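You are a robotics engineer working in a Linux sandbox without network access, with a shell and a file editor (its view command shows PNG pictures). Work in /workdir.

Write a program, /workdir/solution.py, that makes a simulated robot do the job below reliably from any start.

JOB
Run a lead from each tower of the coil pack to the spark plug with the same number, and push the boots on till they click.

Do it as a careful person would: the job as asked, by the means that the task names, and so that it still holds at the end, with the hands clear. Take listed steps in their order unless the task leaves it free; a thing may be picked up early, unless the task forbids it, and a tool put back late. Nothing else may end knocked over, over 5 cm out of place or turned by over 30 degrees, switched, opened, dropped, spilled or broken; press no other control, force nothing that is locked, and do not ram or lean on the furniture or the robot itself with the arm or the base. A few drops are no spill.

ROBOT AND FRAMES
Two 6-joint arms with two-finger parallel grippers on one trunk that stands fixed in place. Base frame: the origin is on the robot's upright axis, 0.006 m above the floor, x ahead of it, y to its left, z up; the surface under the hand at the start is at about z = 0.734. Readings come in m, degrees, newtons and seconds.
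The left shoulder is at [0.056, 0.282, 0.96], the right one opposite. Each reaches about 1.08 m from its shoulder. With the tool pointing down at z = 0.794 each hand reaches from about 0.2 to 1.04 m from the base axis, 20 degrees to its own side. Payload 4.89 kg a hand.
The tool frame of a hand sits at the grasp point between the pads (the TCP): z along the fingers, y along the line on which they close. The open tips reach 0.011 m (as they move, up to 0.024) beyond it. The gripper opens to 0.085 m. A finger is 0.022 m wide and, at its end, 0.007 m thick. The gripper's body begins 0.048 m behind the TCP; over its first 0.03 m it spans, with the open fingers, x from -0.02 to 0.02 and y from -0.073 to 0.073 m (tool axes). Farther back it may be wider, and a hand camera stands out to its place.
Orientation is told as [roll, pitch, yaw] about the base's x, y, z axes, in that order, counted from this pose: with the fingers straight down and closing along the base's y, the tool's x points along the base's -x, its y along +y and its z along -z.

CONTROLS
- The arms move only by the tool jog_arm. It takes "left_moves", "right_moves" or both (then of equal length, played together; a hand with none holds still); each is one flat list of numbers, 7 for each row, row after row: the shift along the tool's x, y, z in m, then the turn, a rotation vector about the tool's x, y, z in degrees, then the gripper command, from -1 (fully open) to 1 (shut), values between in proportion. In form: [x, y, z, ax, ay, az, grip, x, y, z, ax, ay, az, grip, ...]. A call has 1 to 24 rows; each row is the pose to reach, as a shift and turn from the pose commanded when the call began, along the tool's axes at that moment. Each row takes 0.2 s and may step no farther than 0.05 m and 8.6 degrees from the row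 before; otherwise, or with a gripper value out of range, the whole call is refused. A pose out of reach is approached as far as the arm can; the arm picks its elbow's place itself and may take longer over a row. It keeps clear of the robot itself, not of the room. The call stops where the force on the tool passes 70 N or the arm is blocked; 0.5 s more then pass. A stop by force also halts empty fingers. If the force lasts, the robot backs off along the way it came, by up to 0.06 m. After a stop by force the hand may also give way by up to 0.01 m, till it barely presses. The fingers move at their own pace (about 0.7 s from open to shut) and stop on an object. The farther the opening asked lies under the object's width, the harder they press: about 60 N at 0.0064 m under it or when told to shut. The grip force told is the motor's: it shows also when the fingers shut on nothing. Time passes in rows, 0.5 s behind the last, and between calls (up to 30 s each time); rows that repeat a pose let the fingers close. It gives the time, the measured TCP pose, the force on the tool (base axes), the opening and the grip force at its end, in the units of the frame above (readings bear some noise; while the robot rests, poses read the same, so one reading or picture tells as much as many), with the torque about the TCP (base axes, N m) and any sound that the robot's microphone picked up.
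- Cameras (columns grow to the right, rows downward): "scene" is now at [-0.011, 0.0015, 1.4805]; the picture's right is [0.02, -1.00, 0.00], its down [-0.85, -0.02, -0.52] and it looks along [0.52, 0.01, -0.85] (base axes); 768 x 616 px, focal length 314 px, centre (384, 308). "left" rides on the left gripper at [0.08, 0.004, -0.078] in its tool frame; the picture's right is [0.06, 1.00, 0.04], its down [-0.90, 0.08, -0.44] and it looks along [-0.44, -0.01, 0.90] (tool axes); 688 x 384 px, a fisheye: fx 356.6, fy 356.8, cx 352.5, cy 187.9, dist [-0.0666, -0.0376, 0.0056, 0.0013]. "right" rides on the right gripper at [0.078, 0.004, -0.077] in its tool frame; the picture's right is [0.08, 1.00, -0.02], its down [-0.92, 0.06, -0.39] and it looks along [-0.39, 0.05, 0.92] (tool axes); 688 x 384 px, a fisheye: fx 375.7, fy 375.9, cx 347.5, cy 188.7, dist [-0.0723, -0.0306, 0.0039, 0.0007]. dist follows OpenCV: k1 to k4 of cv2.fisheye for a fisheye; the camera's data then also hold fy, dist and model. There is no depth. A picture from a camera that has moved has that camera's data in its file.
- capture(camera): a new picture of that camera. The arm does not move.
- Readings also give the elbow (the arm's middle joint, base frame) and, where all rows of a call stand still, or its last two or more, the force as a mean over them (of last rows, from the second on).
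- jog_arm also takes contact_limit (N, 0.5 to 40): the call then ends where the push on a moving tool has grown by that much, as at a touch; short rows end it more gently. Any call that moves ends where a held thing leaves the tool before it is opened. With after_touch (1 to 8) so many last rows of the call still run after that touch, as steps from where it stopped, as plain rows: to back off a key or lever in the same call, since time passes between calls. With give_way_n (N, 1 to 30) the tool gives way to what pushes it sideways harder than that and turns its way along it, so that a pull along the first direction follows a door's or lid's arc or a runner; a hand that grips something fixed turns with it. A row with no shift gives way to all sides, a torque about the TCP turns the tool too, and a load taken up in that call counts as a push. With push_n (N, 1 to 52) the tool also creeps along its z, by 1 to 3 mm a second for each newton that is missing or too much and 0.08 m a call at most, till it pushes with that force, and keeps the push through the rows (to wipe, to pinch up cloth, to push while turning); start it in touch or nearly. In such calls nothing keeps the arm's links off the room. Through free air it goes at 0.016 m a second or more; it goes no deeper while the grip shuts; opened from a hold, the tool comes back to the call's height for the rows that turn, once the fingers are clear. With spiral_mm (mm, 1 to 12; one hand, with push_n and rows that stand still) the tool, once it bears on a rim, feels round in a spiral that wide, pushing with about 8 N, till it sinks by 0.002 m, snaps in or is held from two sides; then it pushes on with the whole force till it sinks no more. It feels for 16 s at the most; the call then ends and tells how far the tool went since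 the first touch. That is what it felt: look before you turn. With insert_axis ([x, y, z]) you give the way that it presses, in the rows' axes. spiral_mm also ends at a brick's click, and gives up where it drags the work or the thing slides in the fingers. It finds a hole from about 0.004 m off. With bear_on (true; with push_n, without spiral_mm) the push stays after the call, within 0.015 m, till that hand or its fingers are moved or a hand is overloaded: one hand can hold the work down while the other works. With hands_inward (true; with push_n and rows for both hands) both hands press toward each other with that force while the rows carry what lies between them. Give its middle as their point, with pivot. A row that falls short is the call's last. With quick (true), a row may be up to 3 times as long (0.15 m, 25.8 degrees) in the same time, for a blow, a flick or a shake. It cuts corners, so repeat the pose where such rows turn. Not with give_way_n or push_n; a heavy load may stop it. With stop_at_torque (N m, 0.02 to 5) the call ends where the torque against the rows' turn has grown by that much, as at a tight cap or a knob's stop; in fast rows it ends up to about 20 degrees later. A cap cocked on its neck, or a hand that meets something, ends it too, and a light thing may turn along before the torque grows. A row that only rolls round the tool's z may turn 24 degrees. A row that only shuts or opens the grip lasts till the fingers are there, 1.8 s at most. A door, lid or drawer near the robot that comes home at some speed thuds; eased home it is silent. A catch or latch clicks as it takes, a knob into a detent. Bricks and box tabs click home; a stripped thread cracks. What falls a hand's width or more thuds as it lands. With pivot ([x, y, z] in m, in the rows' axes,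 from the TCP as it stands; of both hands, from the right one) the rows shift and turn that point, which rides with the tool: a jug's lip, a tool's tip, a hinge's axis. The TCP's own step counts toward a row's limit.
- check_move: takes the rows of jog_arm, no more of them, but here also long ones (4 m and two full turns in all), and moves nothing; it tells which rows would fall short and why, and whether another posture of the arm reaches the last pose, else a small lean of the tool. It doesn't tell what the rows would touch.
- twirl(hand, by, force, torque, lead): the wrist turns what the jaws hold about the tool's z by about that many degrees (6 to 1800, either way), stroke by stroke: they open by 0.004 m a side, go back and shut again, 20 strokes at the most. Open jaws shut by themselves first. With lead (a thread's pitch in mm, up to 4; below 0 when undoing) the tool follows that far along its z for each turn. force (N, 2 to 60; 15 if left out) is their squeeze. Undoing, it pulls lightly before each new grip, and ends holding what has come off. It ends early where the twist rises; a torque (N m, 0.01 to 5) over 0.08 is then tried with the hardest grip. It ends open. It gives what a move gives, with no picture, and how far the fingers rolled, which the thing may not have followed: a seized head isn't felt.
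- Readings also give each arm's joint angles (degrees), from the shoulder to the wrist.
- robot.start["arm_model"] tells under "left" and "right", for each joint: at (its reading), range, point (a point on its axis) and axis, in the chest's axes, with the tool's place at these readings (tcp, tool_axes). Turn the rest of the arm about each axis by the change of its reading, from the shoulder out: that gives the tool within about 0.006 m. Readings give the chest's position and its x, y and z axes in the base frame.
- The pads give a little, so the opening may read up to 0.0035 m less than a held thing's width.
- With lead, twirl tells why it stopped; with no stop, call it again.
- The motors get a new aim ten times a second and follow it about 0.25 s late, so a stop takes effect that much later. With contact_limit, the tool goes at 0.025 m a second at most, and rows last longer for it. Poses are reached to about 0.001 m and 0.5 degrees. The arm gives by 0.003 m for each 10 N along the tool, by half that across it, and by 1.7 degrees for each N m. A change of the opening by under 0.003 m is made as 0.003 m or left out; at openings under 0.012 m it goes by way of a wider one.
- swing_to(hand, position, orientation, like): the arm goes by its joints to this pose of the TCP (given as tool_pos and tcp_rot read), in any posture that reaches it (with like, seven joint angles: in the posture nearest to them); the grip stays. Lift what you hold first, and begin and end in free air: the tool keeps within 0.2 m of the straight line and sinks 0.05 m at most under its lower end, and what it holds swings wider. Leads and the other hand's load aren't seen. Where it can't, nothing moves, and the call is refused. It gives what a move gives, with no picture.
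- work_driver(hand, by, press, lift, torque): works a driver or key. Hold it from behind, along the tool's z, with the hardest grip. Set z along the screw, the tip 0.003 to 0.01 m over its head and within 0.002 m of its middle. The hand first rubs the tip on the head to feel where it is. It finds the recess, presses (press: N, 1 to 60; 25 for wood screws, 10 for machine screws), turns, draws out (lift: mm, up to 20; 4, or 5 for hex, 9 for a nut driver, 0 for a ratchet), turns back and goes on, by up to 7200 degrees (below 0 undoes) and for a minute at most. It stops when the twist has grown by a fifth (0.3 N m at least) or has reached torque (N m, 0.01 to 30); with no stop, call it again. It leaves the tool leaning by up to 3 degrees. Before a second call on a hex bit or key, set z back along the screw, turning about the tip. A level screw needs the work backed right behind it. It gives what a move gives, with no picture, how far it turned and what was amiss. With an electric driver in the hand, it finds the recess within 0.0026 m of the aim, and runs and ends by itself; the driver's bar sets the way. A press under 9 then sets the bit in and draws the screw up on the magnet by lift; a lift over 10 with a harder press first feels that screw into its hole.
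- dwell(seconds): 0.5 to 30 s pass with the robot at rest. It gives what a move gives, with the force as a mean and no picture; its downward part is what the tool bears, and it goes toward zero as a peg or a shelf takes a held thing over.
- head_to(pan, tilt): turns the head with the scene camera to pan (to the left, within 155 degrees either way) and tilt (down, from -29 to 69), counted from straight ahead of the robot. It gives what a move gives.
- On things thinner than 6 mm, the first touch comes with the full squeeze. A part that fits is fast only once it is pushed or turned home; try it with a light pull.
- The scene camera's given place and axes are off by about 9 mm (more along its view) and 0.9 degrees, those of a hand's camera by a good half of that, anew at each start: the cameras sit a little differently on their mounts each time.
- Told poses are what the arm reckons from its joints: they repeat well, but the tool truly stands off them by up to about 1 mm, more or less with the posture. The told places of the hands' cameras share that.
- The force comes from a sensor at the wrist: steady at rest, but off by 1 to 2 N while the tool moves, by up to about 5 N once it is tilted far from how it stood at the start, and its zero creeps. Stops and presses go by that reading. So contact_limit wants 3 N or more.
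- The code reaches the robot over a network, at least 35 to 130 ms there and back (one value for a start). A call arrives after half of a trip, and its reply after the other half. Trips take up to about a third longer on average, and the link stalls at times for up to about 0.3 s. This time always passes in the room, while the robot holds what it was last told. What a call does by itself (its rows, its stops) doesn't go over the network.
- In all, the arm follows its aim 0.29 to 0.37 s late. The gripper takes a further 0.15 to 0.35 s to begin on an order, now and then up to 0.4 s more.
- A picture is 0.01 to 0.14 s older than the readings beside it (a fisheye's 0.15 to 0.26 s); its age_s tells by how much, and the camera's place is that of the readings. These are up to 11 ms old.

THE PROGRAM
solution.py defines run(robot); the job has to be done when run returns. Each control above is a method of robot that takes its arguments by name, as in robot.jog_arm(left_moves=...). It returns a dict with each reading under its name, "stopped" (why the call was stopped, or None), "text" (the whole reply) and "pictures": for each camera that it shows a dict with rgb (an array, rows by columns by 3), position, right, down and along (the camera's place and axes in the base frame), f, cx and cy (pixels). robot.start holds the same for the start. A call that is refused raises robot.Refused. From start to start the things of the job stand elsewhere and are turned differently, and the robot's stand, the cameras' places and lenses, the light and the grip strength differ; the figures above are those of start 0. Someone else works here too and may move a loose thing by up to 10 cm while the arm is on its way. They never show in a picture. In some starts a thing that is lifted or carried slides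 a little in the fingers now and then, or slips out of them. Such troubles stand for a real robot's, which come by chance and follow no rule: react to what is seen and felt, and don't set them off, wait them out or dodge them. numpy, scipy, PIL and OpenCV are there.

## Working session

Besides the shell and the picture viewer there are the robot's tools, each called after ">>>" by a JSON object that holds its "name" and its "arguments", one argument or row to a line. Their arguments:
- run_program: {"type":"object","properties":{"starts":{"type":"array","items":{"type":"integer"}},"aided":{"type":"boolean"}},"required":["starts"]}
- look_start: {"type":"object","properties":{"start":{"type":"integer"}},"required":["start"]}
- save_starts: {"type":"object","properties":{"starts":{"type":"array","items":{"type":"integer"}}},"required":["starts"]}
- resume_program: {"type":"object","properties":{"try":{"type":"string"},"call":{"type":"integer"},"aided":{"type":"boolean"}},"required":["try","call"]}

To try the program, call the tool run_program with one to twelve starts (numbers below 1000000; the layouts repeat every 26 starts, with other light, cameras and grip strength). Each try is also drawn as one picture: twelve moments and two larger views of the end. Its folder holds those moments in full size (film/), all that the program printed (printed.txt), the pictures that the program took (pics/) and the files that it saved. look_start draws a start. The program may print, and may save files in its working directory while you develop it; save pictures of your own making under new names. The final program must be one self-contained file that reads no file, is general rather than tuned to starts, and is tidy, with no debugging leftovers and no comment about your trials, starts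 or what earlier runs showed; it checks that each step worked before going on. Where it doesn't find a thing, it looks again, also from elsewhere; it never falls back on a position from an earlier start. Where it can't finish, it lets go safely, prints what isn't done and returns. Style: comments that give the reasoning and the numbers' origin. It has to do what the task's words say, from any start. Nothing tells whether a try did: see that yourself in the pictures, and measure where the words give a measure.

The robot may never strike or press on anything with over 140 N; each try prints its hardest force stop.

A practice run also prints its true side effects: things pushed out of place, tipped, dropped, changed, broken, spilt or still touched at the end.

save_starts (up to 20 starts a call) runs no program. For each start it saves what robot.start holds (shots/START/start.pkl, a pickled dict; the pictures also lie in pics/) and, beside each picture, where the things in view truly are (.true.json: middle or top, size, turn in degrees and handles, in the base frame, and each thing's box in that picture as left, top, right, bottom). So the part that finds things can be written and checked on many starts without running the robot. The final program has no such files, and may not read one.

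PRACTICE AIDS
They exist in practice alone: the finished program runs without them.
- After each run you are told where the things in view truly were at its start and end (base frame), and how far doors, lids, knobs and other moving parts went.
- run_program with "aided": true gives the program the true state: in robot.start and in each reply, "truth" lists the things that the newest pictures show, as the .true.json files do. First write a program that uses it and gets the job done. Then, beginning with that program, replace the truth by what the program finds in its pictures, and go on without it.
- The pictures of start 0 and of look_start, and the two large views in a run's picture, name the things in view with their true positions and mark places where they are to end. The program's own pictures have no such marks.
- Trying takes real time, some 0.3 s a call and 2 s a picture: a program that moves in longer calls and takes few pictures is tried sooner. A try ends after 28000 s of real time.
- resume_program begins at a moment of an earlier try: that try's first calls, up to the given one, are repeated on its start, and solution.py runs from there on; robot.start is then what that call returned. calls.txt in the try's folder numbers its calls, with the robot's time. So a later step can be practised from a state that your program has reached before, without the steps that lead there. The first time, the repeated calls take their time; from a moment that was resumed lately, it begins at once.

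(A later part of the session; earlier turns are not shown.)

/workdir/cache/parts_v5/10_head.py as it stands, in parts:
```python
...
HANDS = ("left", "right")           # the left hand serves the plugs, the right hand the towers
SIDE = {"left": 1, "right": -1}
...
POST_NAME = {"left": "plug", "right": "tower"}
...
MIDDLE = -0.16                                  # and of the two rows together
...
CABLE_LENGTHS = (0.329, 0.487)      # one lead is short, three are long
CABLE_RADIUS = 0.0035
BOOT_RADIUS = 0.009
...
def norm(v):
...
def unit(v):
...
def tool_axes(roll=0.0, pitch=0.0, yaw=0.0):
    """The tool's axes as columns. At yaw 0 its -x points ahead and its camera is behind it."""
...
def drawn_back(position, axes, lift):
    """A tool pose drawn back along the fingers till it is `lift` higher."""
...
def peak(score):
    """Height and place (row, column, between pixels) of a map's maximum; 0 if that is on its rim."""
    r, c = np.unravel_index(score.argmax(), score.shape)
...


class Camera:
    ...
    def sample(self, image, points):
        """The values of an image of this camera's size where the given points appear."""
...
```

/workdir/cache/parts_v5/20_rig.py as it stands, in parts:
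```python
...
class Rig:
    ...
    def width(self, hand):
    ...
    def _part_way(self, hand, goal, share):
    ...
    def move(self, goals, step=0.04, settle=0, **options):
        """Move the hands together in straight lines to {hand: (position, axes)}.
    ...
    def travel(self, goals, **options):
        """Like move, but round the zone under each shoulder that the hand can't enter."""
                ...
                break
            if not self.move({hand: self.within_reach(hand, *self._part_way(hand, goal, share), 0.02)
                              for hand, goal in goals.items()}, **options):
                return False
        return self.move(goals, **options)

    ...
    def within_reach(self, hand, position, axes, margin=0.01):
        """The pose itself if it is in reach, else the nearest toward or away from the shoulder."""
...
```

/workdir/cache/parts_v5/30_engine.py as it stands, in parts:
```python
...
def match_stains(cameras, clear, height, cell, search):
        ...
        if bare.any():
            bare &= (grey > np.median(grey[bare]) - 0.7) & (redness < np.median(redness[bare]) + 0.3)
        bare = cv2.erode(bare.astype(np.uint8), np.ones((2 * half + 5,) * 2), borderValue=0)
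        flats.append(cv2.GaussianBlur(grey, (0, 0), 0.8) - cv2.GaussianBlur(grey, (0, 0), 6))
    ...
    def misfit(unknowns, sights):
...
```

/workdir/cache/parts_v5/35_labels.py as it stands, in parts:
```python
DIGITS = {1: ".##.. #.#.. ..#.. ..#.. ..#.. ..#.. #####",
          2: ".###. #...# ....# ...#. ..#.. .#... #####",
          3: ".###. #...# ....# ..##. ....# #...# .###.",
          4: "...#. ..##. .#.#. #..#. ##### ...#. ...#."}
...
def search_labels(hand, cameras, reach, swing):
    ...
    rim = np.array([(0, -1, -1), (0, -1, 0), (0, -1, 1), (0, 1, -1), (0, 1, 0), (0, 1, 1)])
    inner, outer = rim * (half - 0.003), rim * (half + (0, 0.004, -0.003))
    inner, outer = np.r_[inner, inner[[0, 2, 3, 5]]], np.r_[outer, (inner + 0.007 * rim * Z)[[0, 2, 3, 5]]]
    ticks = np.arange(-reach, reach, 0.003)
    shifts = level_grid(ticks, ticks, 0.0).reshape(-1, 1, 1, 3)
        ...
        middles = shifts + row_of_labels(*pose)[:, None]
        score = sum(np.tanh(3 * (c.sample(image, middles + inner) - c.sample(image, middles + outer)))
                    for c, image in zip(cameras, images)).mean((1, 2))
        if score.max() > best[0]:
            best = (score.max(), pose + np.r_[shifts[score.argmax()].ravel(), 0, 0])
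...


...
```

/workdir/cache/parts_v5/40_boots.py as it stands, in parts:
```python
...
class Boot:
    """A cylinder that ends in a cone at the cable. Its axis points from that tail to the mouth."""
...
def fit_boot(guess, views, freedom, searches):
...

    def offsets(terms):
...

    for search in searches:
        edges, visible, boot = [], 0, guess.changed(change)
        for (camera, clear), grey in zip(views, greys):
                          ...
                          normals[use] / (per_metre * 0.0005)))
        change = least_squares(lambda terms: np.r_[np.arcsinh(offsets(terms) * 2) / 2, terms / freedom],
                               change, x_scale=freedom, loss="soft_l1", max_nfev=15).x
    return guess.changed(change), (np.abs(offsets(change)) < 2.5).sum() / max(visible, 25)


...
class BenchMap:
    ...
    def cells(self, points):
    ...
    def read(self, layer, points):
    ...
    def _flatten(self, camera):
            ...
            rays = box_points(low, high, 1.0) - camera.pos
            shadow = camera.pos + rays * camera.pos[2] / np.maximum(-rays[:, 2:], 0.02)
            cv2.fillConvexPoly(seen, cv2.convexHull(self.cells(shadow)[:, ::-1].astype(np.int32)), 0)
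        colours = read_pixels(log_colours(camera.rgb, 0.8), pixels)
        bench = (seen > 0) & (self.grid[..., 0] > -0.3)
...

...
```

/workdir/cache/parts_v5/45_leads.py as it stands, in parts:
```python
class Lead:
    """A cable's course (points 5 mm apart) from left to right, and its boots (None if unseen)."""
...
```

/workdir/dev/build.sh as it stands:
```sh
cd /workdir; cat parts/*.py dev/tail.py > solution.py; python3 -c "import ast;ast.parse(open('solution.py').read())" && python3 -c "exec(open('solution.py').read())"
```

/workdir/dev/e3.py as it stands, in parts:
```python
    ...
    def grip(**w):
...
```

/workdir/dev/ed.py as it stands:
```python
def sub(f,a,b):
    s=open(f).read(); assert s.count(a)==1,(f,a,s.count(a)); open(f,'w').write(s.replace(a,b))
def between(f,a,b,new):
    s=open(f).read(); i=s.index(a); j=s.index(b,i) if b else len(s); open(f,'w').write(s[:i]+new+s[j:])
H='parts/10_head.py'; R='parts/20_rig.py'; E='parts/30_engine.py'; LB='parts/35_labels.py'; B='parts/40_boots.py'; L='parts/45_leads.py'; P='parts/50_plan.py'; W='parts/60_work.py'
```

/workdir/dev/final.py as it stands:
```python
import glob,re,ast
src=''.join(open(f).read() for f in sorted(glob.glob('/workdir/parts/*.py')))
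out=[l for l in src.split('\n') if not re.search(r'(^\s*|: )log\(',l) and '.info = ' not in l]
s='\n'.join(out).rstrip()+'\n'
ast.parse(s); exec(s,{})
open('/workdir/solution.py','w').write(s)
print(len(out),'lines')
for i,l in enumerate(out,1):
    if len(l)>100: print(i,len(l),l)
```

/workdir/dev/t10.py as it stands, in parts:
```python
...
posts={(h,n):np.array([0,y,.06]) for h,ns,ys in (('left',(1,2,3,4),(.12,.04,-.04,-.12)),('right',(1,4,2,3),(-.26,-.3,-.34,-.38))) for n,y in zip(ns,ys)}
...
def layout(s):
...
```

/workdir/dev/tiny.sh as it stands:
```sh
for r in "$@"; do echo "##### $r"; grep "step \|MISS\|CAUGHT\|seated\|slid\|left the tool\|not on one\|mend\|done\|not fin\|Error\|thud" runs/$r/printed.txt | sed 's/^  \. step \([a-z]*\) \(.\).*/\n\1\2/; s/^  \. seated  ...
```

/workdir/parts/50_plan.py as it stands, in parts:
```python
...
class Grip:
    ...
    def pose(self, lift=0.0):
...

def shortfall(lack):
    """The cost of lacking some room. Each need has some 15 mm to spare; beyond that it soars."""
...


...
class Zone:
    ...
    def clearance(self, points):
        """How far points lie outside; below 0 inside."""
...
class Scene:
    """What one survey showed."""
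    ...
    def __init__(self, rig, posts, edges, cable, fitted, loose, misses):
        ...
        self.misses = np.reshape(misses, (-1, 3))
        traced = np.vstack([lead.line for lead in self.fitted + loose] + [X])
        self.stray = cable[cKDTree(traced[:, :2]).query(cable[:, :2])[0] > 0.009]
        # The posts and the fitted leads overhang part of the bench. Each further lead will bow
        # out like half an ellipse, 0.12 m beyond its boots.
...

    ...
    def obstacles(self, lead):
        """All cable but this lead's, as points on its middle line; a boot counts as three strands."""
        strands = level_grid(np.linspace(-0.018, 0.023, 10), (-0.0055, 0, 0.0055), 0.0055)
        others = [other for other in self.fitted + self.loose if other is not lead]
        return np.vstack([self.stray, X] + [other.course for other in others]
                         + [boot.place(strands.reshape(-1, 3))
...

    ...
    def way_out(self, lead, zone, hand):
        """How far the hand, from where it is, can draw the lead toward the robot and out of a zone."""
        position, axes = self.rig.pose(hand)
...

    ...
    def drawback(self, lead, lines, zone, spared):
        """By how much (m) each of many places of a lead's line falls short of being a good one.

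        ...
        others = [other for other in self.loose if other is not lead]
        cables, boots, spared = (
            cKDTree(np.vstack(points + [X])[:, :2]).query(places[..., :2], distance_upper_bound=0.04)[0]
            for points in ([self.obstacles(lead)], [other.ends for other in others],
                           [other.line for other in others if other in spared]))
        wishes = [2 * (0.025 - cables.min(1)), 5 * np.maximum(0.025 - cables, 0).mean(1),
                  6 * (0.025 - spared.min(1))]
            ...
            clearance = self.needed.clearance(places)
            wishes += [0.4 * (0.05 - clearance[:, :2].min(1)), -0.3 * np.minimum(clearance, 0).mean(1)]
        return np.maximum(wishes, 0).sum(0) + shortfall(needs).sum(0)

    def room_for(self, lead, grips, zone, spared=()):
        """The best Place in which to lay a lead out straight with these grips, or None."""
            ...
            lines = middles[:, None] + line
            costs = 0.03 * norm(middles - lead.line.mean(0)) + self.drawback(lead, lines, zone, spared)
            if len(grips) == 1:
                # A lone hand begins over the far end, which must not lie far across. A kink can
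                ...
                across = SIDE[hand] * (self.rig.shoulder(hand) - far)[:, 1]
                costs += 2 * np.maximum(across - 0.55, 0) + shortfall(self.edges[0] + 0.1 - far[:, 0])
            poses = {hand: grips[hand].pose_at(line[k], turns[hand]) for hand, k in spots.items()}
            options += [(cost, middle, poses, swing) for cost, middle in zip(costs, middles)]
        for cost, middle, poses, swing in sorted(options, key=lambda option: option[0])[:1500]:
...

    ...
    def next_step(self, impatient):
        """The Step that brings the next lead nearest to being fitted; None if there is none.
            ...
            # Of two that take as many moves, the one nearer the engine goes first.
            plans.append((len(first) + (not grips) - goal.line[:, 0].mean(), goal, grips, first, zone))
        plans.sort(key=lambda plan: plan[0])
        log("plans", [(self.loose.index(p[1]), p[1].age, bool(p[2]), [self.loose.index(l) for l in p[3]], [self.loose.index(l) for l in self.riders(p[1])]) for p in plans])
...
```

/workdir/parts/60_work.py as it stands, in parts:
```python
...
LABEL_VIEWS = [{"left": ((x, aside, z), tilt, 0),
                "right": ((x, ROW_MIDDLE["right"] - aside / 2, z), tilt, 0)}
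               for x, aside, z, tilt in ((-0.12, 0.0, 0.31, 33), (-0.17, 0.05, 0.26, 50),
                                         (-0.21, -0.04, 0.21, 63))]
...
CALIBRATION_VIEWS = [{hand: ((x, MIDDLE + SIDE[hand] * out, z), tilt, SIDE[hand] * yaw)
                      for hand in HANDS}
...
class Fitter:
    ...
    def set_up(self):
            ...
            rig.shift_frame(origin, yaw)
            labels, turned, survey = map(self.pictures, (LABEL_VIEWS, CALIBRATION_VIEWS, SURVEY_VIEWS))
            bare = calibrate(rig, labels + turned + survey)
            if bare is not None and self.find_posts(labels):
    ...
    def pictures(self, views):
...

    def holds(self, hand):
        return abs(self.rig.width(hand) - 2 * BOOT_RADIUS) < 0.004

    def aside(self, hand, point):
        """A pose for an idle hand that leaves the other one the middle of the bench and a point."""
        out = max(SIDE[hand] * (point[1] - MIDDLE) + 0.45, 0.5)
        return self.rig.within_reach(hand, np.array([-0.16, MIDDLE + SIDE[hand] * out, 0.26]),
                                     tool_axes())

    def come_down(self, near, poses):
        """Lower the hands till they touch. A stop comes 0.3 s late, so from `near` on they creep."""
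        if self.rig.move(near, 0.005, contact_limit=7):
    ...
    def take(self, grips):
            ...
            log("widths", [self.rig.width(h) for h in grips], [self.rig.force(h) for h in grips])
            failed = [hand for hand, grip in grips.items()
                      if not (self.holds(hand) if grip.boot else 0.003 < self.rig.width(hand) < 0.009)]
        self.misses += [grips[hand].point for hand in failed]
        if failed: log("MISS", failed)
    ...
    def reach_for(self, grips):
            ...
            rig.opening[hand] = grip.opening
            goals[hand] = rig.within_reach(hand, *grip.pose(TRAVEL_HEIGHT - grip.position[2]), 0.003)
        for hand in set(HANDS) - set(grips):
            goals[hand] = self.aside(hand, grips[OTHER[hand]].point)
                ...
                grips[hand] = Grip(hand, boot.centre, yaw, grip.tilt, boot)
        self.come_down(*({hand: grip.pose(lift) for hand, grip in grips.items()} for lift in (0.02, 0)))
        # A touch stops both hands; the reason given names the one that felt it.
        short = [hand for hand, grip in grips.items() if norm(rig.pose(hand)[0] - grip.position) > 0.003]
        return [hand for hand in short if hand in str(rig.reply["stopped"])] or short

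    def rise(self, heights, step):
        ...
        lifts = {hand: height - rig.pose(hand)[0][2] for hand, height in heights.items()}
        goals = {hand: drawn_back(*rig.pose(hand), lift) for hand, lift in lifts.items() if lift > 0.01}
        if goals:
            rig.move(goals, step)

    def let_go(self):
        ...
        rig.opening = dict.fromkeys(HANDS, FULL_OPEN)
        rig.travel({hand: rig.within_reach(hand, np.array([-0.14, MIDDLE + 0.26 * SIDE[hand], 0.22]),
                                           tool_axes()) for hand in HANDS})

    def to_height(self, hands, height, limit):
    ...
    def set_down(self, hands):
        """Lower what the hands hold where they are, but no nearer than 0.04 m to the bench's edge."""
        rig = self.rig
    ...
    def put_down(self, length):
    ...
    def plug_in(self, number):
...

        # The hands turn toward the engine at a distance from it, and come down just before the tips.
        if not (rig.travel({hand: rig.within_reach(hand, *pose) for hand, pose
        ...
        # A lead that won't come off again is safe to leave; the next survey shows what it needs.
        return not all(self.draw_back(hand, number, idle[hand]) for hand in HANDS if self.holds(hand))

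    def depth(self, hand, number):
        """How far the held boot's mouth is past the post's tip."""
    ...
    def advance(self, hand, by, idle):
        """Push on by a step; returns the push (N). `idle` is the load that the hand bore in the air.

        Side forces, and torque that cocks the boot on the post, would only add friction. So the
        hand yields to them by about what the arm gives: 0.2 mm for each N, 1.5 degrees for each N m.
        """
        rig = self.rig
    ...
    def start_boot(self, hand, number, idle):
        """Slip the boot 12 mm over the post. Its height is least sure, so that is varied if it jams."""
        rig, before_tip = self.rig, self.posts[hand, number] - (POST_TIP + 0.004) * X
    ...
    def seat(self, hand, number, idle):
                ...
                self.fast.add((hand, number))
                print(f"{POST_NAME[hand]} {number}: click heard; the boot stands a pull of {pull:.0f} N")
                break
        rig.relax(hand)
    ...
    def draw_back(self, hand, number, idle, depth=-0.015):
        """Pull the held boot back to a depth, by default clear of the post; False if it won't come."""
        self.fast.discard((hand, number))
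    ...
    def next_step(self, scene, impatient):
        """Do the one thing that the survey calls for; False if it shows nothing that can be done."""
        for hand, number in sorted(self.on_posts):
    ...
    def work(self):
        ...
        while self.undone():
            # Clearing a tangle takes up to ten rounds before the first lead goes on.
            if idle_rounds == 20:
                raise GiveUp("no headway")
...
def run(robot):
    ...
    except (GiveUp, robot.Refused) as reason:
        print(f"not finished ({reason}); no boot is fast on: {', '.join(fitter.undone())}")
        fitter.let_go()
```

```bash
cd /workdir && cp -r parts cache/parts_v6 && python3 - <<'E'
exec(open('dev/ed.py').read())
sub(H,'''"""Height and place (row, column, between pixels) of a map's maximum; 0 if that is on its rim."""''',
      '''"""Height and place (row, column, between pixels) of a map's maximum; 0 if on its rim."""''')
sub(R,'''            if not self.move({hand: self.within_reach(hand, *self._part_way(hand, goal, share), 0.02)
                              for hand, goal in goals.items()}, **options):
                return False
''','''            detour = {hand: self.within_reach(hand, *self._part_way(hand, goal, share), 0.02)
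                      for hand, goal in goals.items()}
            if not self.move(detour, **options):
                return False
''')
sub(E,'''            bare &= (grey > np.median(grey[bare]) - 0.7) & (redness < np.median(redness[bare]) + 0.3)
''','''            bare &= (grey > np.median(grey[bare]) - 0.7) \\
                & (redness < np.median(redness[bare]) + 0.3)
''')
sub(LB,'''    inner, outer = rim * (half - 0.003), rim * (half + (0, 0.004, -0.003))
    inner, outer = np.r_[inner, inner[[0, 2, 3, 5]]], np.r_[outer, (inner + 0.007 * rim * Z)[[0, 2, 3, 5]]]
''','''    corners = rim[rim[:, 2] != 0]
    # Pairs of points, 3 mm inside and 4 mm outside a label's sides, its top and its bottom.
    inner = np.r_[rim, corners] * (half - 0.003)
    outer = inner + 0.007 * np.r_[rim * Y, corners * Z]
''')
sub(LB,'''        score = sum(np.tanh(3 * (c.sample(image, middles + inner) - c.sample(image, middles + outer)))
                    for c, image in zip(cameras, images)).mean((1, 2))
''','''        contrasts = (camera.sample(image, middles + inner) - camera.sample(image, middles + outer)
                     for camera, image in zip(cameras, images))
        score = sum(np.tanh(3 * contrast) for contrast in contrasts).mean((1, 2))
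''')
sub(B,'''    for search in searches:
        edges, visible''','''    def misfit(terms):
        return np.r_[np.arcsinh(offsets(terms) * 2) / 2, terms / freedom]

    for search in searches:
        edges, visible''')
sub(B,'''        change = least_squares(lambda terms: np.r_[np.arcsinh(offsets(terms) * 2) / 2, terms / freedom],
                               change, x_scale=freedom, loss="soft_l1", max_nfev=15).x
''','''        change = least_squares(misfit, change, x_scale=freedom, loss="soft_l1", max_nfev=15).x
''')
sub(B,'''            shadow = camera.pos + rays * camera.pos[2] / np.maximum(-rays[:, 2:], 0.02)
            cv2.fillConvexPoly(seen, cv2.convexHull(self.cells(shadow)[:, ::-1].astype(np.int32)), 0)
''','''            shadow = self.cells(camera.pos + rays * camera.pos[2] / np.maximum(-rays[:, 2:], 0.02))
            cv2.fillConvexPoly(seen, cv2.convexHull(shadow[:, ::-1].astype(np.int32)), 0)
''')
sub(P,'''"""All cable but this lead's, as points on its middle line; a boot counts as three strands."""''',
      '''"""Points on the middle line of all cable but this lead's. A boot is three strands."""''')
sub(P,'''"""How far the hand, from where it is, can draw the lead toward the robot and out of a zone."""''',
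      '''"""How far the hand has to, and can, draw the lead toward the robot and out of a zone."""''')
sub(P,'''        cables, boots, spared = (
            cKDTree(np.vstack(points + [X])[:, :2]).query(places[..., :2], distance_upper_bound=0.04)[0]
            for points in ([self.obstacles(lead)], [other.ends for other in others],
                           [other.line for other in others if other in spared]))
''','''        cables = gaps(places, [self.obstacles(lead)])
        boots = gaps(places, [other.ends for other in others])
        spared = gaps(places, [other.line for other in others if other in spared])
''')
sub(P,'''def shortfall(lack):''','''def gaps(places, groups):
    """How far places are, seen from above, from the nearest point in any group; 0.04 m at most."""
    if not groups:
        return np.full(places.shape[:-1], 0.04)
    tree = cKDTree(np.vstack(groups)[:, :2])
    return np.minimum(tree.query(places[..., :2], distance_upper_bound=0.04)[0], 0.04)


def shortfall(lack):''')
sub(P,'''        traced = np.vstack([lead.line for lead in self.fitted + loose] + [X])
        self.stray = cable[cKDTree(traced[:, :2]).query(cable[:, :2])[0] > 0.009]
''','''        self.stray = cable[gaps(cable, [lead.line for lead in self.fitted + loose]) > 0.009]
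''')
sub(P,"np.vstack([self.stray, X] + [other.course","np.vstack([self.stray] + [other.course")
sub(P,'''            wishes += [0.4 * (0.05 - clearance[:, :2].min(1)), -0.3 * np.minimum(clearance, 0).mean(1)]
''','''            wishes += [0.4 * (0.05 - clearance[:, :2].min(1)),
                       -0.3 * np.minimum(clearance, 0).mean(1)]
''')
sub(P,'''            costs = 0.03 * norm(middles - lead.line.mean(0)) + self.drawback(lead, lines, zone, spared)
''','''            costs = self.drawback(lead, lines, zone, spared) \\
                + 0.03 * norm(middles - lead.line.mean(0))
''')
sub(P,'''                costs += 2 * np.maximum(across - 0.55, 0) + shortfall(self.edges[0] + 0.1 - far[:, 0])
''','''                costs += 2 * np.maximum(across - 0.55, 0)
                costs += shortfall(self.edges[0] + 0.1 - far[:, 0])
''')
sub(P,'''            plans.append((len(first) + (not grips) - goal.line[:, 0].mean(), goal, grips, first, zone))
''','''            effort = len(first) + (not grips) - goal.line[:, 0].mean()
            plans.append((effort, goal, grips, first, zone))
''')
sub(W,'''            labels, turned, survey = map(self.pictures, (LABEL_VIEWS, CALIBRATION_VIEWS, SURVEY_VIEWS))
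''','''            labels = self.pictures(LABEL_VIEWS)
            turned = self.pictures(CALIBRATION_VIEWS)
            survey = self.pictures(SURVEY_VIEWS)
''')
sub(W,'''"""Lower the hands till they touch. A stop comes 0.3 s late, so from `near` on they creep."""''',
      '''"""Lower the hands till they touch. Stops come 0.3 s late, so from `near` they creep."""''')
sub(W,'''            failed = [hand for hand, grip in grips.items()
                      if not (self.holds(hand) if grip.boot else 0.003 < self.rig.width(hand) < 0.009)]
''','''            failed = [hand for hand, grip in grips.items()
                      if not (self.holds(hand) if grip.boot else self.holds_cable(hand))]
''')
sub(W,'''    def holds(self, hand):
        return abs(self.rig.width(hand) - 2 * BOOT_RADIUS) < 0.004
''','''    def holds(self, hand):
        """Whether the fingers have stopped on a boot."""
        return abs(self.rig.width(hand) - 2 * BOOT_RADIUS) < 0.004

    def holds_cable(self, hand):
        """Whether they have stopped on one cable, for which the pads may give by 3.5 mm."""
        return -0.004 < self.rig.width(hand) - 2 * CABLE_RADIUS < 0.002
''')
sub(W,'''            goals[hand] = rig.within_reach(hand, *grip.pose(TRAVEL_HEIGHT - grip.position[2]), 0.003)
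''','''            overhead = grip.pose(TRAVEL_HEIGHT - grip.position[2])
            goals[hand] = rig.within_reach(hand, *overhead, 0.003)
''')
sub(W,'''        self.come_down(*({hand: grip.pose(lift) for hand, grip in grips.items()} for lift in (0.02, 0)))
''','''        self.come_down({hand: grip.pose(0.02) for hand, grip in grips.items()},
                       {hand: grip.pose() for hand, grip in grips.items()})
''')
sub(W,'''        short = [hand for hand, grip in grips.items() if norm(rig.pose(hand)[0] - grip.position) > 0.003]
''','''        short = [hand for hand in grips if norm(rig.pose(hand)[0] - grips[hand].position) > 0.003]
''')
sub(W,'''        goals = {hand: drawn_back(*rig.pose(hand), lift) for hand, lift in lifts.items() if lift > 0.01}
''','''        goals = {hand: drawn_back(*rig.pose(hand), lift)
                 for hand, lift in lifts.items() if lift > 0.01}
''')
sub(W,'''        rig.travel({hand: rig.within_reach(hand, np.array([-0.14, MIDDLE + 0.26 * SIDE[hand], 0.22]),
                                           tool_axes()) for hand in HANDS})
''','''        homes = {hand: np.array([-0.14, MIDDLE + 0.26 * SIDE[hand], 0.22]) for hand in HANDS}
        rig.travel({hand: rig.within_reach(hand, homes[hand], tool_axes()) for hand in HANDS})
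''')
sub(W,'''"""Lower what the hands hold where they are, but no nearer than 0.04 m to the bench's edge."""''',
      '''"""Lower what the hands hold where they are, but 0.04 m or more from the bench's edge."""''')
sub(W,"# The hands turn toward the engine at a distance from it, and come down just before the tips.","# The hands turn toward the engine at a distance, and come down just before the tips.")
sub(W,'''        return not all(self.draw_back(hand, number, idle[hand]) for hand in HANDS if self.holds(hand))
''','''        return not all(self.draw_back(hand, number, idle[hand])
                       for hand in HANDS if self.holds(hand))
''')
sub(W,'''        """Push on by a step; returns the push (N). `idle` is the load that the hand bore in the air.

        Side forces, and torque that cocks the boot on the post, would only add friction. So the
        hand yields to them by about what the arm gives: 0.2 mm for each N, 1.5 degrees for each N m.
''','''        """Push on by a step; returns the push (N). `idle` is the hand's load in free air.

        Side forces, and torque that cocks the boot on the post, would only add friction. So the
        hand yields to them by about what the arm gives: 0.2 mm per N and 1.5 degrees per N m.
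''')
sub(W,'''"""Slip the boot 12 mm over the post. Its height is least sure, so that is varied if it jams."""''',
      '''"""Slip the boot 12 mm over the post. If it jams, its height, the least sure, is varied."""''')
sub(W,'''                print(f"{POST_NAME[hand]} {number}: click heard; the boot stands a pull of {pull:.0f} N")
''','''                print(f"{POST_NAME[hand]} {number}: click heard; holds at a pull of {pull:.0f} N")
''')
sub(W,'''"""Pull the held boot back to a depth, by default clear of the post; False if it won't come."""''',
      '''"""Pull the held boot back to a depth, by default off the post; False if it won't come."""''')
sub(W,'''"""Do the one thing that the survey calls for; False if it shows nothing that can be done."""''',
      '''"""Do the one thing that the survey calls for; False if it shows nothing to be done."""''')
sub(W,'''            # Clearing a tangle takes up to ten rounds before the first lead goes on.
''','''            # Three moves for each lead clear any tangle; after that, what can be fitted is fitted.
''')
sub(W,'''{', '.join(fitter.undone())}")
        fitter.let_go()''','''{', '.join(fitter.undone())}")
        # Before the bench has been measured, the hands are still empty and well above it.
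        if fitter.edges is not None:
            fitter.put_down(CABLE_LENGTHS[1])
            fitter.let_go()''')
E
python3 dev/final.py; python3 dev/t10.py 0 9 19 23
```

```text
1877 lines
0 9 [] c2BB/ c3B/B c0Bc/ F0 c2BB F1t F2 F3 
9 5 [(2, 1)] c0B/B d3c/ F3 F1t F2t F0 
19 17 [(1, 2), (2, 0), (2, 3), (3, 0), (3, 2)] c0Bc h0B h2!B c3B/B c0B/B F0 F2 F3t F1 
23 4 [(0, 3), (1, 2), (2, 0)] F3 c0BB h2B F0 h2B F2 c1BB/ F1 
```

```bash
cd /workdir && cat > dev/fuzz.py <<'E'
import sys; args=sys.argv[1:]; sys.argv=['x']
exec(open('/workdir/dev/t10.py').read())
import traceback,warnings
warnings.simplefilter('error')
rig,M,F0,edges=layout(3)
def rand_lead(r):
    L=r.choice([.487,.329,r.uniform(.05,.6),r.uniform(.05,.12)]); n=int(L/.003)+2
    k=ndimage.gaussian_filter1d(r.normal(size=n),12)*r.uniform(0,.6); a=np.cumsum(k); a+=r.choice([np.pi/2,r.uniform(0,6.3)])-a.mean()
    c=np.cumsum(np.c_[np.cos(a),np.sin(a),0*a]*.003,0); c+=np.array([r.uniform(-.32,0),r.uniform(-.5,.2),.0035])-c.mean(0)
    bs=[]
    for e,d in ((c[0],c[0]-c[1]),(c[-1],c[-1]-c[-2])):
        bs.append(Boot(e+unit(d)*.025+.0055*Z,d) if r.random()<.75 else None)
    return Lead(c,bs)
cnt=collections.Counter(); t0=time.time()
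for seed in range(int(args[0]),int(args[1])):
    if time.time()-t0>500: break
    r=np.random.default_rng(seed)
    sc=Scene(rig,posts,edges,np.zeros((0,3)),{},[],[])
    FIT={n:Lead(sc.bows[n]-.02*Z,[Boot(posts[h,n]-.0455*X,X) for h in HANDS]) for n in DIGITS if r.random()<.4}
    F=[rand_lead(r) for _ in range(r.integers(0,3))]
    try:
        sc=Scene(rig,posts,edges,np.zeros((0,3)),FIT,F,[l.ends[0] for l in F if r.random()<.2]*2); st=sc.next_step(r.random()<.2)
        cnt[st and st.action]+=1
        if st and st.action=='fit': sc.room_for(st.lead,st.grips,sc.covered)
    except Exception: print(seed,traceback.format_exc()[-600:])
print(cnt)
E
(python3 dev/fuzz.py 0 400 > /tmp/a.txt & python3 dev/fuzz.py 1000 1400 > /tmp/b.txt; wait; tail -n 40 /tmp/a.txt /tmp/b.txt)
```

```text
==> /tmp/a.txt <==
Counter({'hoist': 171, None: 134, 'drag': 70, 'carry': 19, 'fit': 6})

==> /tmp/b.txt <==
Counter({'hoist': 177, None: 141, 'drag': 59, 'carry': 14, 'fit': 9})Exception ignored in: <_io.FileIO name='/workdir/runs/011_start3/data.pkl' mode='rb' closefd=True>
Traceback (most recent call last):
  File "<string>", line 14, in load
ResourceWarning: unclosed file <_io.BufferedReader name='/workdir/runs/011_start3/data.pkl'>
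Exception ignored in: <_io.FileIO name='/workdir/runs/011_start3/data.pkl' mode='rb' closefd=True>
Traceback (most recent call last):
  File "<string>", line 14, in load
ResourceWarning: unclosed file <_io.BufferedReader name='/workdir/runs/011_start3/data.pkl'>
Exception ignored in: <_io.FileIO name='/workdir/cache/cal3.pkl' mode='rb' closefd=True>
Traceback (most recent call last):
  File "<string>", line 20, in load
ResourceWarning: unclosed file <_io.BufferedReader name='/workdir/cache/cal3.pkl'>
Exception ignored in: <_io.FileIO name='/workdir/cache/cal3.pkl' mode='rb' closefd=True>
Exception ignored in: <_io.FileIO name='/workdir/cache/frame3.pkl' mode='rb' closefd=True>
Traceback (most recent call last):
Traceback (most recent call last):
  File "<string>", line 20, in load
  File "<string>", line 33, in load2
ResourceWarning: unclosed file <_io.BufferedReader name='/workdir/cache/cal3.pkl'>
ResourceWarning: unclosed file <_io.BufferedReader name='/workdir/cache/frame3.pkl'>
Exception ignored in: <_io.FileIO name='/workdir/cache/frame3.pkl' mode='rb' closefd=True>
Traceback (most recent call last):
  File "<string>", line 33, in load2
ResourceWarning: unclosed file <_io.BufferedReader name='/workdir/cache/frame3.pkl'>
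Exception ignored in: <_io.FileIO name='cache/M3.pkl' mode='rb' closefd=True>
Traceback (most recent call last):
  File "<string>", line 17, in layout
ResourceWarning: unclosed file <_io.BufferedReader name='cache/M3.pkl'>
Exception ignored in: <_io.FileIO name='cache/M3.pkl' mode='rb' closefd=True>
Traceback (most recent call last):
  File "<string>", line 17, in layout
ResourceWarning: unclosed file <_io.BufferedReader name='cache/M3.pkl'>
```

```bash
cd /workdir && sh dev/build.sh && cp -r parts cache/parts_v7 && df -h . | tail -1
```

```text
/dev/vda        252G   15G   67G  19% /
```

>>> {"name": "run_program", "arguments": {
  "starts": [144,145,146,154,155,130,139,152]
}}

```text
start 144: the program ran to its end; ended at 850 s after 621 calls; force stops 0; side effects: none; picture: runs/031_start144/film.png
truly, at the start (base frame, m): plug lead middle [0.599, 0.097, 0.745]; lead boot middle [0.633, 0.361, 0.75], turned 172.0 degrees; lead boot middle [0.565, -0.168, 0.75], turned -5.0 degrees; plug lead middle [0.627, -0.03, 0.745]; lead boot middle [0.651, 0.235, 0.75], turned 174.0 degrees; lead boot middle [0.594, -0.294, 0.75], turned 170.0 degrees; plug lead middle [0.711, -0.008, 0.745]; lead boot middle [0.73, 0.253, 0.75], turned -175.0 degrees; lead boot middle [0.626, -0.258, 0.75], turned -26.0 degrees; plug lead middle [0.8, -0.056, 0.745]; lead boot middle [0.834, 0.127, 0.75], turned -2.0 degrees; lead boot middle [0.765, -0.24, 0.75], turned 14.0 degrees
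truly, at the end (base frame, m): plug lead middle [0.716, 0.006, 0.791]; lead boot middle [0.828, 0.19, 0.8], turned 153.0 degrees; lead boot middle [0.804, -0.189, 0.8], turned -142.0 degrees; plug lead middle [0.71, -0.074, 0.786]; lead boot middle [0.822, 0.11, 0.8], turned -93.0 degrees; lead boot middle [0.799, -0.269, 0.8], turned -94.0 degrees; plug lead middle [0.698, -0.134, 0.775]; lead boot middle [0.817, 0.03, 0.8], turned 52.0 degrees; lead boot middle [0.797, -0.309, 0.8], turned 131.0 degrees; plug lead middle [0.714, -0.135, 0.79]; lead boot middle [0.813, -0.05, 0.8], turned -61.0 degrees; lead boot middle [0.802, -0.229, 0.8], turned 117.0 degrees
                                                                                                                                                                                                                                                                                                                                                                                                                                                                                                                                                                                                                                                                                                                                                                                                                                                                                                                                                                                                                                                                                                                                                                                                                                                                                                                                                                                                                                                                                                                                                                                                                                                                                                                                                                                            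                                                                                                                                                                                                                                                                                                                                                                                                                                                                                                                                                                                                                                                                                                                                                                                                      .

start 145: the program ran to its end; ended at 661 s after 516 calls; force stops 0; side effects: none; picture: runs/031_start145/film.png
truly, at the start (base frame, m): plug lead middle [0.521, -0.067, 0.745]; lead boot middle [0.489, 0.197, 0.749], turned -173.0 degrees; lead boot middle [0.552, -0.332, 0.749], turned 6.0 degrees; plug lead middle [0.599, -0.186, 0.745]; lead boot middle [0.584, 0.079, 0.749], turned -175.0 degrees; lead boot middle [0.588, -0.452, 0.749], turned -8.0 degrees; plug lead middle [0.63, -0.023, 0.745]; lead boot middle [0.611, 0.243, 0.749], turned -176.0 degrees; lead boot middle [0.646, -0.289, 0.749], turned 4.0 degrees; plug lead middle [0.693, -0.144, 0.745]; lead boot middle [0.693, 0.04, 0.749], turned 3.0 degrees; lead boot middle [0.689, -0.329, 0.749], turned 174.0 degrees
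truly, at the end (base frame, m): plug lead middle [0.643, -0.012, 0.791]; lead boot middle [0.711, 0.192, 0.8], turned 128.0 degrees; lead boot middle [0.77, -0.183, 0.799], turned -132.0 degrees; plug lead middle [0.656, -0.091, 0.785]; lead boot middle [0.723, 0.112, 0.8], turned 116.0 degrees; lead boot middle [0.782, -0.262, 0.799], turned 103.0 degrees; plug lead middle [0.654, -0.153, 0.778]; lead boot middle [0.736, 0.034, 0.8], turned 31.0 degrees; lead boot middle [0.789, -0.302, 0.8], turned -102.0 degrees; plug lead middle [0.671, -0.151, 0.789]; lead boot middle [0.748, -0.045, 0.8], turned -78.0 degrees; lead boot middle [0.776, -0.223, 0.799], turned 131.0 degrees
                                                                                                                                                                                                                                                                                                                                                                                                                                                                                                                                                                                                                                                                                                                                                                                                                                                                                                                                                                                                                                                                                                                                                                                                                                                                                                                                                                                                                                                                                                                                                                                                                                                                                                                                                                               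                                                                                                                                                                                                                                                                                                                                                                                                                                                                                                                                                                                                                                                                                                                                                                                                                   .

start 146: the program ran to its end; ended at 852 s after 626 calls; force stops 0; side effects: none; picture: runs/031_start146/film.png
truly, at the start (base frame, m): plug lead middle [0.416, 0.067, 0.751]; lead boot middle [0.467, 0.329, 0.753], turned 167.0 degrees; lead boot middle [0.38, -0.197, 0.753], turned -6.0 degrees; plug lead middle [0.42, -0.085, 0.748]; lead boot middle [0.417, 0.18, 0.753], turned 173.0 degrees; lead boot middle [0.422, -0.345, 0.753], turned 163.0 degrees; plug lead middle [0.537, 0.06, 0.748]; lead boot middle [0.512, 0.32, 0.753], turned -163.0 degrees; lead boot middle [0.478, -0.195, 0.753], turned -23.0 degrees; plug lead middle [0.617, 0.089, 0.749]; lead boot middle [0.57, 0.268, 0.753], turned -161.0 degrees; lead boot middle [0.614, -0.091, 0.753], turned -29.0 degrees
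truly, at the end (base frame, m): plug lead middle [0.519, -0.058, 0.795]; lead boot middle [0.596, 0.142, 0.803], turned -83.0 degrees; lead boot middle [0.642, -0.235, 0.804], turned -83.0 degrees; plug lead middle [0.512, 0.02, 0.791]; lead boot middle [0.587, 0.221, 0.803], turned 84.0 degrees; lead boot middle [0.633, -0.155, 0.803], turned -84.0 degrees; plug lead middle [0.517, -0.121, 0.782]; lead boot middle [0.606, 0.063, 0.803], turned 93.0 degrees; lead boot middle [0.647, -0.274, 0.803], turned -90.0 degrees; plug lead middle [0.537, -0.123, 0.789]; lead boot middle [0.616, -0.017, 0.803], turned 80.0 degrees; lead boot middle [0.638, -0.195, 0.803], turned 142.0 degrees
                                                                                                                                                                                                                                                                                                                                                                                                                                                                                                                                                                                                                                                                                                                                                                                                                                                                                                                                                                                                                                                                                                                                                                                                                                                                                                                                                                                                                                                                                                                                                                                                                                                                                                                                                                          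                                                                                                                                                                                                                                                                                                                                                                                                                                                                                                                                                                                                                                                                                                                                                                                                                        .

start 154: the program ran to its end; ended at 748 s after 580 calls; force stops 0; side effects: none; picture: runs/031_start154/film.png
truly, at the start (base frame, m): plug lead middle [0.303, 0.021, 0.744]; lead boot middle [0.32, 0.283, 0.748], turned 170.0 degrees; lead boot middle [0.27, -0.242, 0.748], turned 168.0 degrees; plug lead middle [0.347, -0.143, 0.744]; lead boot middle [0.395, 0.113, 0.748], turned -26.0 degrees; lead boot middle [0.385, -0.401, 0.748], turned -162.0 degrees; plug lead middle [0.484, -0.118, 0.744]; lead boot middle [0.487, 0.148, 0.748], turned 180.0 degrees; lead boot middle [0.465, -0.384, 0.748], turned 178.0 degrees; plug lead middle [0.432, 0.071, 0.744]; lead boot middle [0.425, 0.257, 0.748], turned 1.0 degrees; lead boot middle [0.432, -0.116, 0.748], turned 0.0 degrees; lead chart middle [0.759, -0.348, 0.874], turned -101.0 degrees
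truly, at the end (base frame, m): plug lead middle [0.405, 0.04, 0.791]; lead boot middle [0.512, 0.225, 0.799], turned -15.0 degrees; lead boot middle [0.492, -0.155, 0.799], turned 85.0 degrees; plug lead middle [0.4, -0.041, 0.784]; lead boot middle [0.507, 0.145, 0.799], turned -33.0 degrees; lead boot middle [0.488, -0.235, 0.799], turned 97.0 degrees; plug lead middle [0.385, -0.1, 0.776]; lead boot middle [0.503, 0.065, 0.799], turned 39.0 degrees; lead boot middle [0.486, -0.274, 0.799], turned -103.0 degrees; plug lead middle [0.401, -0.101, 0.789]; lead boot middle [0.499, -0.015, 0.799], turned -48.0 degrees; lead boot middle [0.489, -0.195, 0.799], turned -94.0 degrees
                                                                                                                                                                                                                                                                                                                                                                                                                                                                                                                                                                                                                                                                                                                                                                                                                                                                                                                                                                                                                                                                                                                                                                                                                                                                                                                                                                                                                                                                                                                                                                                                                                                                                                                                                                             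                                                                                                                                                                                                                                                                                                                                                                                                                                                                                                                                                                                                                                                                                                                                                                                                                     .

start 155: the program ran to its end; ended at 422 s after 373 calls; force stops 0; side effects: none; picture: runs/031_start155/film.png
truly, at the start (base frame, m): plug lead middle [0.57, -0.18, 0.752]; lead boot middle [0.45, 0.056, 0.756], turned -160.0 degrees; lead boot middle [0.73, -0.39, 0.756], turned -137.0 degrees; plug lead middle [0.706, -0.185, 0.752]; lead boot middle [0.551, 0.032, 0.756], turned -146.0 degrees; lead boot middle [0.856, -0.405, 0.756], turned 33.0 degrees; plug lead middle [0.574, -0.041, 0.752]; lead boot middle [0.417, 0.173, 0.756], turned 31.0 degrees; lead boot middle [0.717, -0.265, 0.756], turned 29.0 degrees; plug lead middle [0.645, -0.022, 0.752]; lead boot middle [0.516, 0.112, 0.756], turned -140.0 degrees; lead boot middle [0.77, -0.162, 0.756], turned 50.0 degrees
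truly, at the end (base frame, m): plug lead middle [0.658, -0.051, 0.796]; lead boot middle [0.637, 0.163, 0.807], turned -62.0 degrees; lead boot middle [0.844, -0.155, 0.806], turned -92.0 degrees; plug lead middle [0.701, -0.123, 0.793]; lead boot middle [0.681, 0.096, 0.807], turned 121.0 degrees; lead boot middle [0.887, -0.222, 0.807], turned 125.0 degrees; plug lead middle [0.726, -0.174, 0.785]; lead boot middle [0.724, 0.029, 0.806], turned -33.0 degrees; lead boot middle [0.91, -0.255, 0.807], turned -77.0 degrees; plug lead middle [0.746, -0.172, 0.793]; lead boot middle [0.768, -0.038, 0.806], turned 94.0 degrees; lead boot middle [0.866, -0.189, 0.806], turned 163.0 degrees
                                                                                                                                                                                                                                                                                                                                                                                                                                                                                                                                                                                                                                                                                                                                                                                                                                                                                                                                                                                                                                                                                                                                                                                                                                                                                                                                                                                                                                                                                                                                                                                                                                                                                                                                                                       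                                                                                                                                                                                                                                                                                                                                                                                                                                                                                                                                                                                                                                                                                                                                                                                                                           .

start 130: the program ran to its end; ended at 743 s after 544 calls; force stops 0; side effects: none; picture: runs/031_start130/film.png
truly, at the start (base frame, m): plug lead middle [0.218, -0.092, 0.736]; lead boot middle [0.22, 0.169, 0.744], turned 12.0 degrees; lead boot middle [0.278, -0.349, 0.743], turned -161.0 degrees; plug lead middle [0.391, -0.038, 0.739]; lead boot middle [0.353, 0.225, 0.743], turned 13.0 degrees; lead boot middle [0.409, -0.303, 0.743], turned -1.0 degrees; plug lead middle [0.327, 0.088, 0.739]; lead boot middle [0.278, 0.345, 0.743], turned -159.0 degrees; lead boot middle [0.303, -0.173, 0.743], turned -15.0 degrees; plug lead middle [0.451, 0.084, 0.739]; lead boot middle [0.429, 0.264, 0.743], turned -14.0 degrees; lead boot middle [0.511, -0.088, 0.743], turned 15.0 degrees; lead chart middle [0.755, -0.308, 0.86], turned -85.0 degrees
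truly, at the end (base frame, m): plug lead middle [0.384, 0.019, 0.783]; lead boot middle [0.487, 0.208, 0.794], turned 80.0 degrees; lead boot middle [0.48, -0.171, 0.794], turned -91.0 degrees; plug lead middle [0.371, -0.12, 0.773]; lead boot middle [0.484, 0.049, 0.794], turned 54.0 degrees; lead boot middle [0.478, -0.291, 0.794], turned 140.0 degrees; plug lead middle [0.382, -0.06, 0.788]; lead boot middle [0.485, 0.128, 0.794], turned 98.0 degrees; lead boot middle [0.478, -0.251, 0.794], turned -95.0 degrees; plug lead middle [0.391, -0.114, 0.785]; lead boot middle [0.482, -0.031, 0.794], turned 94.0 degrees; lead boot middle [0.479, -0.211, 0.794], turned 85.0 degrees
                                                                                                                                                                                                                                                                                                                                                                                                                                                                                                                                                                                                                                                                                                                                                                                                                                                                                                                                                                                                                                                                                                                                                                                                                                                                                                                                                                                                                                                                                                                                                                                                                                                                                                                                                                              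                                                                                                                                                                                                                                                                                                                                                                                                                                                                                                                                                                                                                                                                                                                                                                                                                    .

start 139: the program ran to its end; ended at 590 s after 493 calls; force stops 0; side effects: none; picture: runs/031_start139/film.png
truly, at the start (base frame, m): plug lead middle [0.125, 0.062, 0.111]; lead boot middle [0.149, 0.079, 0.055], turned -166.0 degrees; lead boot middle [0.102, 0.25, 0.029], turned 52.0 degrees; plug lead middle [0.378, -0.061, 0.751]; lead boot middle [0.316, 0.197, 0.754], turned -166.0 degrees; lead boot middle [0.433, -0.319, 0.754], turned -170.0 degrees; plug lead middle [0.401, 0.015, 0.754]; lead boot middle [0.433, 0.277, 0.754], turned 168.0 degrees; lead boot middle [0.413, -0.249, 0.763], turned 17.0 degrees; plug lead middle [0.515, -0.024, 0.75]; lead boot middle [0.517, 0.162, 0.754], turned -1.0 degrees; lead boot middle [0.524, -0.21, 0.754], turned 25.0 degrees
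truly, at the end (base frame, m): plug lead middle [0.398, -0.043, 0.788]; lead boot middle [0.501, 0.132, 0.805], turned -114.0 degrees; lead boot middle [0.517, -0.207, 0.805], turned 82.0 degrees; plug lead middle [0.407, 0.017, 0.794]; lead boot middle [0.498, 0.212, 0.805], turned -87.0 degrees; lead boot middle [0.515, -0.167, 0.805], turned 125.0 degrees; plug lead middle [0.417, -0.043, 0.798]; lead boot middle [0.505, 0.052, 0.805], turned -47.0 degrees; lead boot middle [0.513, -0.127, 0.805], turned 100.0 degrees; lead chart middle [0.793, -0.169, 0.877], turned -82.0 degrees
                                                                                                                                                                                                                                                                                                                                                                                                                                                                                                                                                                                                                                                                                                                                                                                                                                                                                                                                                                                                                                                                                                                                                                                                                                                                                                                                                                                                                                                                                                                                                                                                                                                                                                                                                                                                                                                                             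                                                                                                                                                                                                                                                                                                                                                                                                                                                                                                                                                                                                                                                                                                                     .

start 152: the program ran to its end; ended at 687 s after 542 calls; force stops 0; side effects: none; picture: runs/031_start152/film.png
truly, at the start (base frame, m): plug lead middle [0.291, 0.18, 0.752]; lead boot middle [0.314, 0.44, 0.756], turned -17.0 degrees; lead boot middle [0.361, -0.068, 0.756], turned -151.0 degrees; plug lead middle [0.397, 0.029, 0.752]; lead boot middle [0.355, 0.291, 0.756], turned -167.0 degrees; lead boot middle [0.398, -0.236, 0.756], turned -5.0 degrees; plug lead middle [0.454, 0.031, 0.752]; lead boot middle [0.434, 0.293, 0.756], turned 12.0 degrees; lead boot middle [0.534, -0.22, 0.756], turned -157.0 degrees; plug lead middle [0.421, 0.19, 0.756]; lead boot middle [0.397, 0.371, 0.756], turned -13.0 degrees; lead boot middle [0.477, 0.012, 0.758], turned -132.0 degrees; lead chart middle [0.86, -0.256, 0.885], turned -86.0 degrees
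truly, at the end (base frame, m): plug lead middle [0.464, 0.015, 0.788]; lead boot middle [0.547, 0.212, 0.807], turned 67.0 degrees; lead boot middle [0.575, -0.166, 0.807], turned 140.0 degrees; plug lead middle [0.461, 0.087, 0.79]; lead boot middle [0.541, 0.292, 0.807], turned -76.0 degrees; lead boot middle [0.569, -0.086, 0.807], turned -174.0 degrees; plug lead middle [0.458, -0.046, 0.78]; lead boot middle [0.553, 0.133, 0.807], turned 11.0 degrees; lead boot middle [0.578, -0.206, 0.807], turned 108.0 degrees; plug lead middle [0.483, -0.048, 0.793]; lead boot middle [0.559, 0.053, 0.807], turned 90.0 degrees; lead boot middle [0.572, -0.126, 0.807], turned -55.0 degrees
                                                                                                                                                                                                                                                                                                                                                                                                                                                                                                                                                                                                                                                                                                                                                                                                                                                                                                                                                                                                                                                                                                                                                                                                                                                                                                                                                                                                                                                                                                                                                                                                                                                                                                                                                                            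                                                                                                                                                                                                                                                                                                                                                                                                                                                                                                                                                                                                                                                                                                                                                                                                                      .
```

```bash
cd /workdir && sh dev/tiny.sh $(cd runs; ls -d 031*); ls runs/031_start139/pics | head -8; ls runs/031_start139/film
```

```text
##### 031_start130
 carry1 | carry3 | drag1 | carry0 | fit3 l1:13N/29.3 r1:10N/28.5 | carry0 | fit0 l1:18N/29.4 r1:11N/28.7 | fit0 l1:10N/29.4 r1:16N/27.8 | fit0 l1:13N/28.8 r1:9N/28.3 done: all four leads are clicked on at both ends 
##### 031_start139
 carry1 | carry2 | drag0 | carry0 | fit1 l1:17N/28.4 r1:15N/28.1 | fit0 l1:14N/27.8 r1:11N/28.4 | fit0 l1:15N/28.6 r1:11N/28.6 not finished (no lead was found that a hand can take); no boot is fast on: plug 1, tower 1 
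##### 031_start144
 drag3 | hoist3 MISS ['right'] | hoist3 MISS ['right'] | drag3 | hoist0 MISS ['right'] | hoist0 | fit0 l1:12N/28.4 r1:14N/29.8 | hoist2 | fit0 l1:8N/28.1 r1:19N/28.3 | hoist0 | fit0 l1:17N/28.9 r1:12N/29.2 | fit0 l1:13N/28.8 r1:19N/28.9 done: all four leads are clicked on at both ends 
##### 031_start145
 carry0 | fit3 SLID | fit1 SLID | fit1 l1:36N/27.8 r1:27N/28.7 | fit0 l1:38N/28.5 r1:20N/28.9 | fit1 l1:23N/27.8 r1:24N/28.4 | fit0 l1:31N/30.0 r1:22N/29.2 done: all four leads are clicked on at both ends 
##### 031_start146
 carry0 | carry2 | drag3 | carry1 | fit3 l1:31N/28.8 r1:26N/29.0 | carry0 MISS ['right'] | hoist0 | carry2 | fit0 l1:18N/29.0 r1:19N/28.5 | fit0 l1:25N/30.0 r1:24N/28.9 | fit0 l1:25N/29.3 r1:23N/28.5 done: all four leads are clicked on at both ends 
##### 031_start152
 carry3 | carry3 | carry0 | fit0 l1:18N/28.6 r1:18N/29.6 | fit1 l1:18N/29.5 r1:19N/29.0 | carry1 MISS ['right'] | carry1 | fit1 l1:18N/28.6 r1:19N/29.3 | fit0 l1:20N/30.2 r1:20N/29.8 done: all four leads are clicked on at both ends 
##### 031_start154
 carry0 | fit2 SLID | fit3 l1:32N/28.8 r1:38N/27.3 | fit0 SLID | fit0 l1:55N/27.7 r1:47N/29.0 | fit1 l1:31N/28.7 r1:52N/29.2 | carry0 | fit0 l1:51N/29.3 r1:37N/28.7 done: all four leads are clicked on at both ends 
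##### 031_start155
 fit1 l1:16N/28.3 r1:19N/28.2 | fit2 l1:16N/29.2 r1:31N/28.8 | fit0 l1:15N/28.9 r1:19N/28.7 | fit0 l1:14N/28.4 r1:39N/29.2 done: all four leads are clicked on at both ends 
000_left.json
000_left.png
000_right.json
000_right.png
000_scene.json
000_scene.png
002_scene.json
002_scene.png
00_0s.png
01_21s.png
02_56s.png
03_84s.png
04_115s.png
05_150s.png
06_204s.png
07_252s.png
08_313s.png
09_388s.png
10_484s.png
11_590s.png
```

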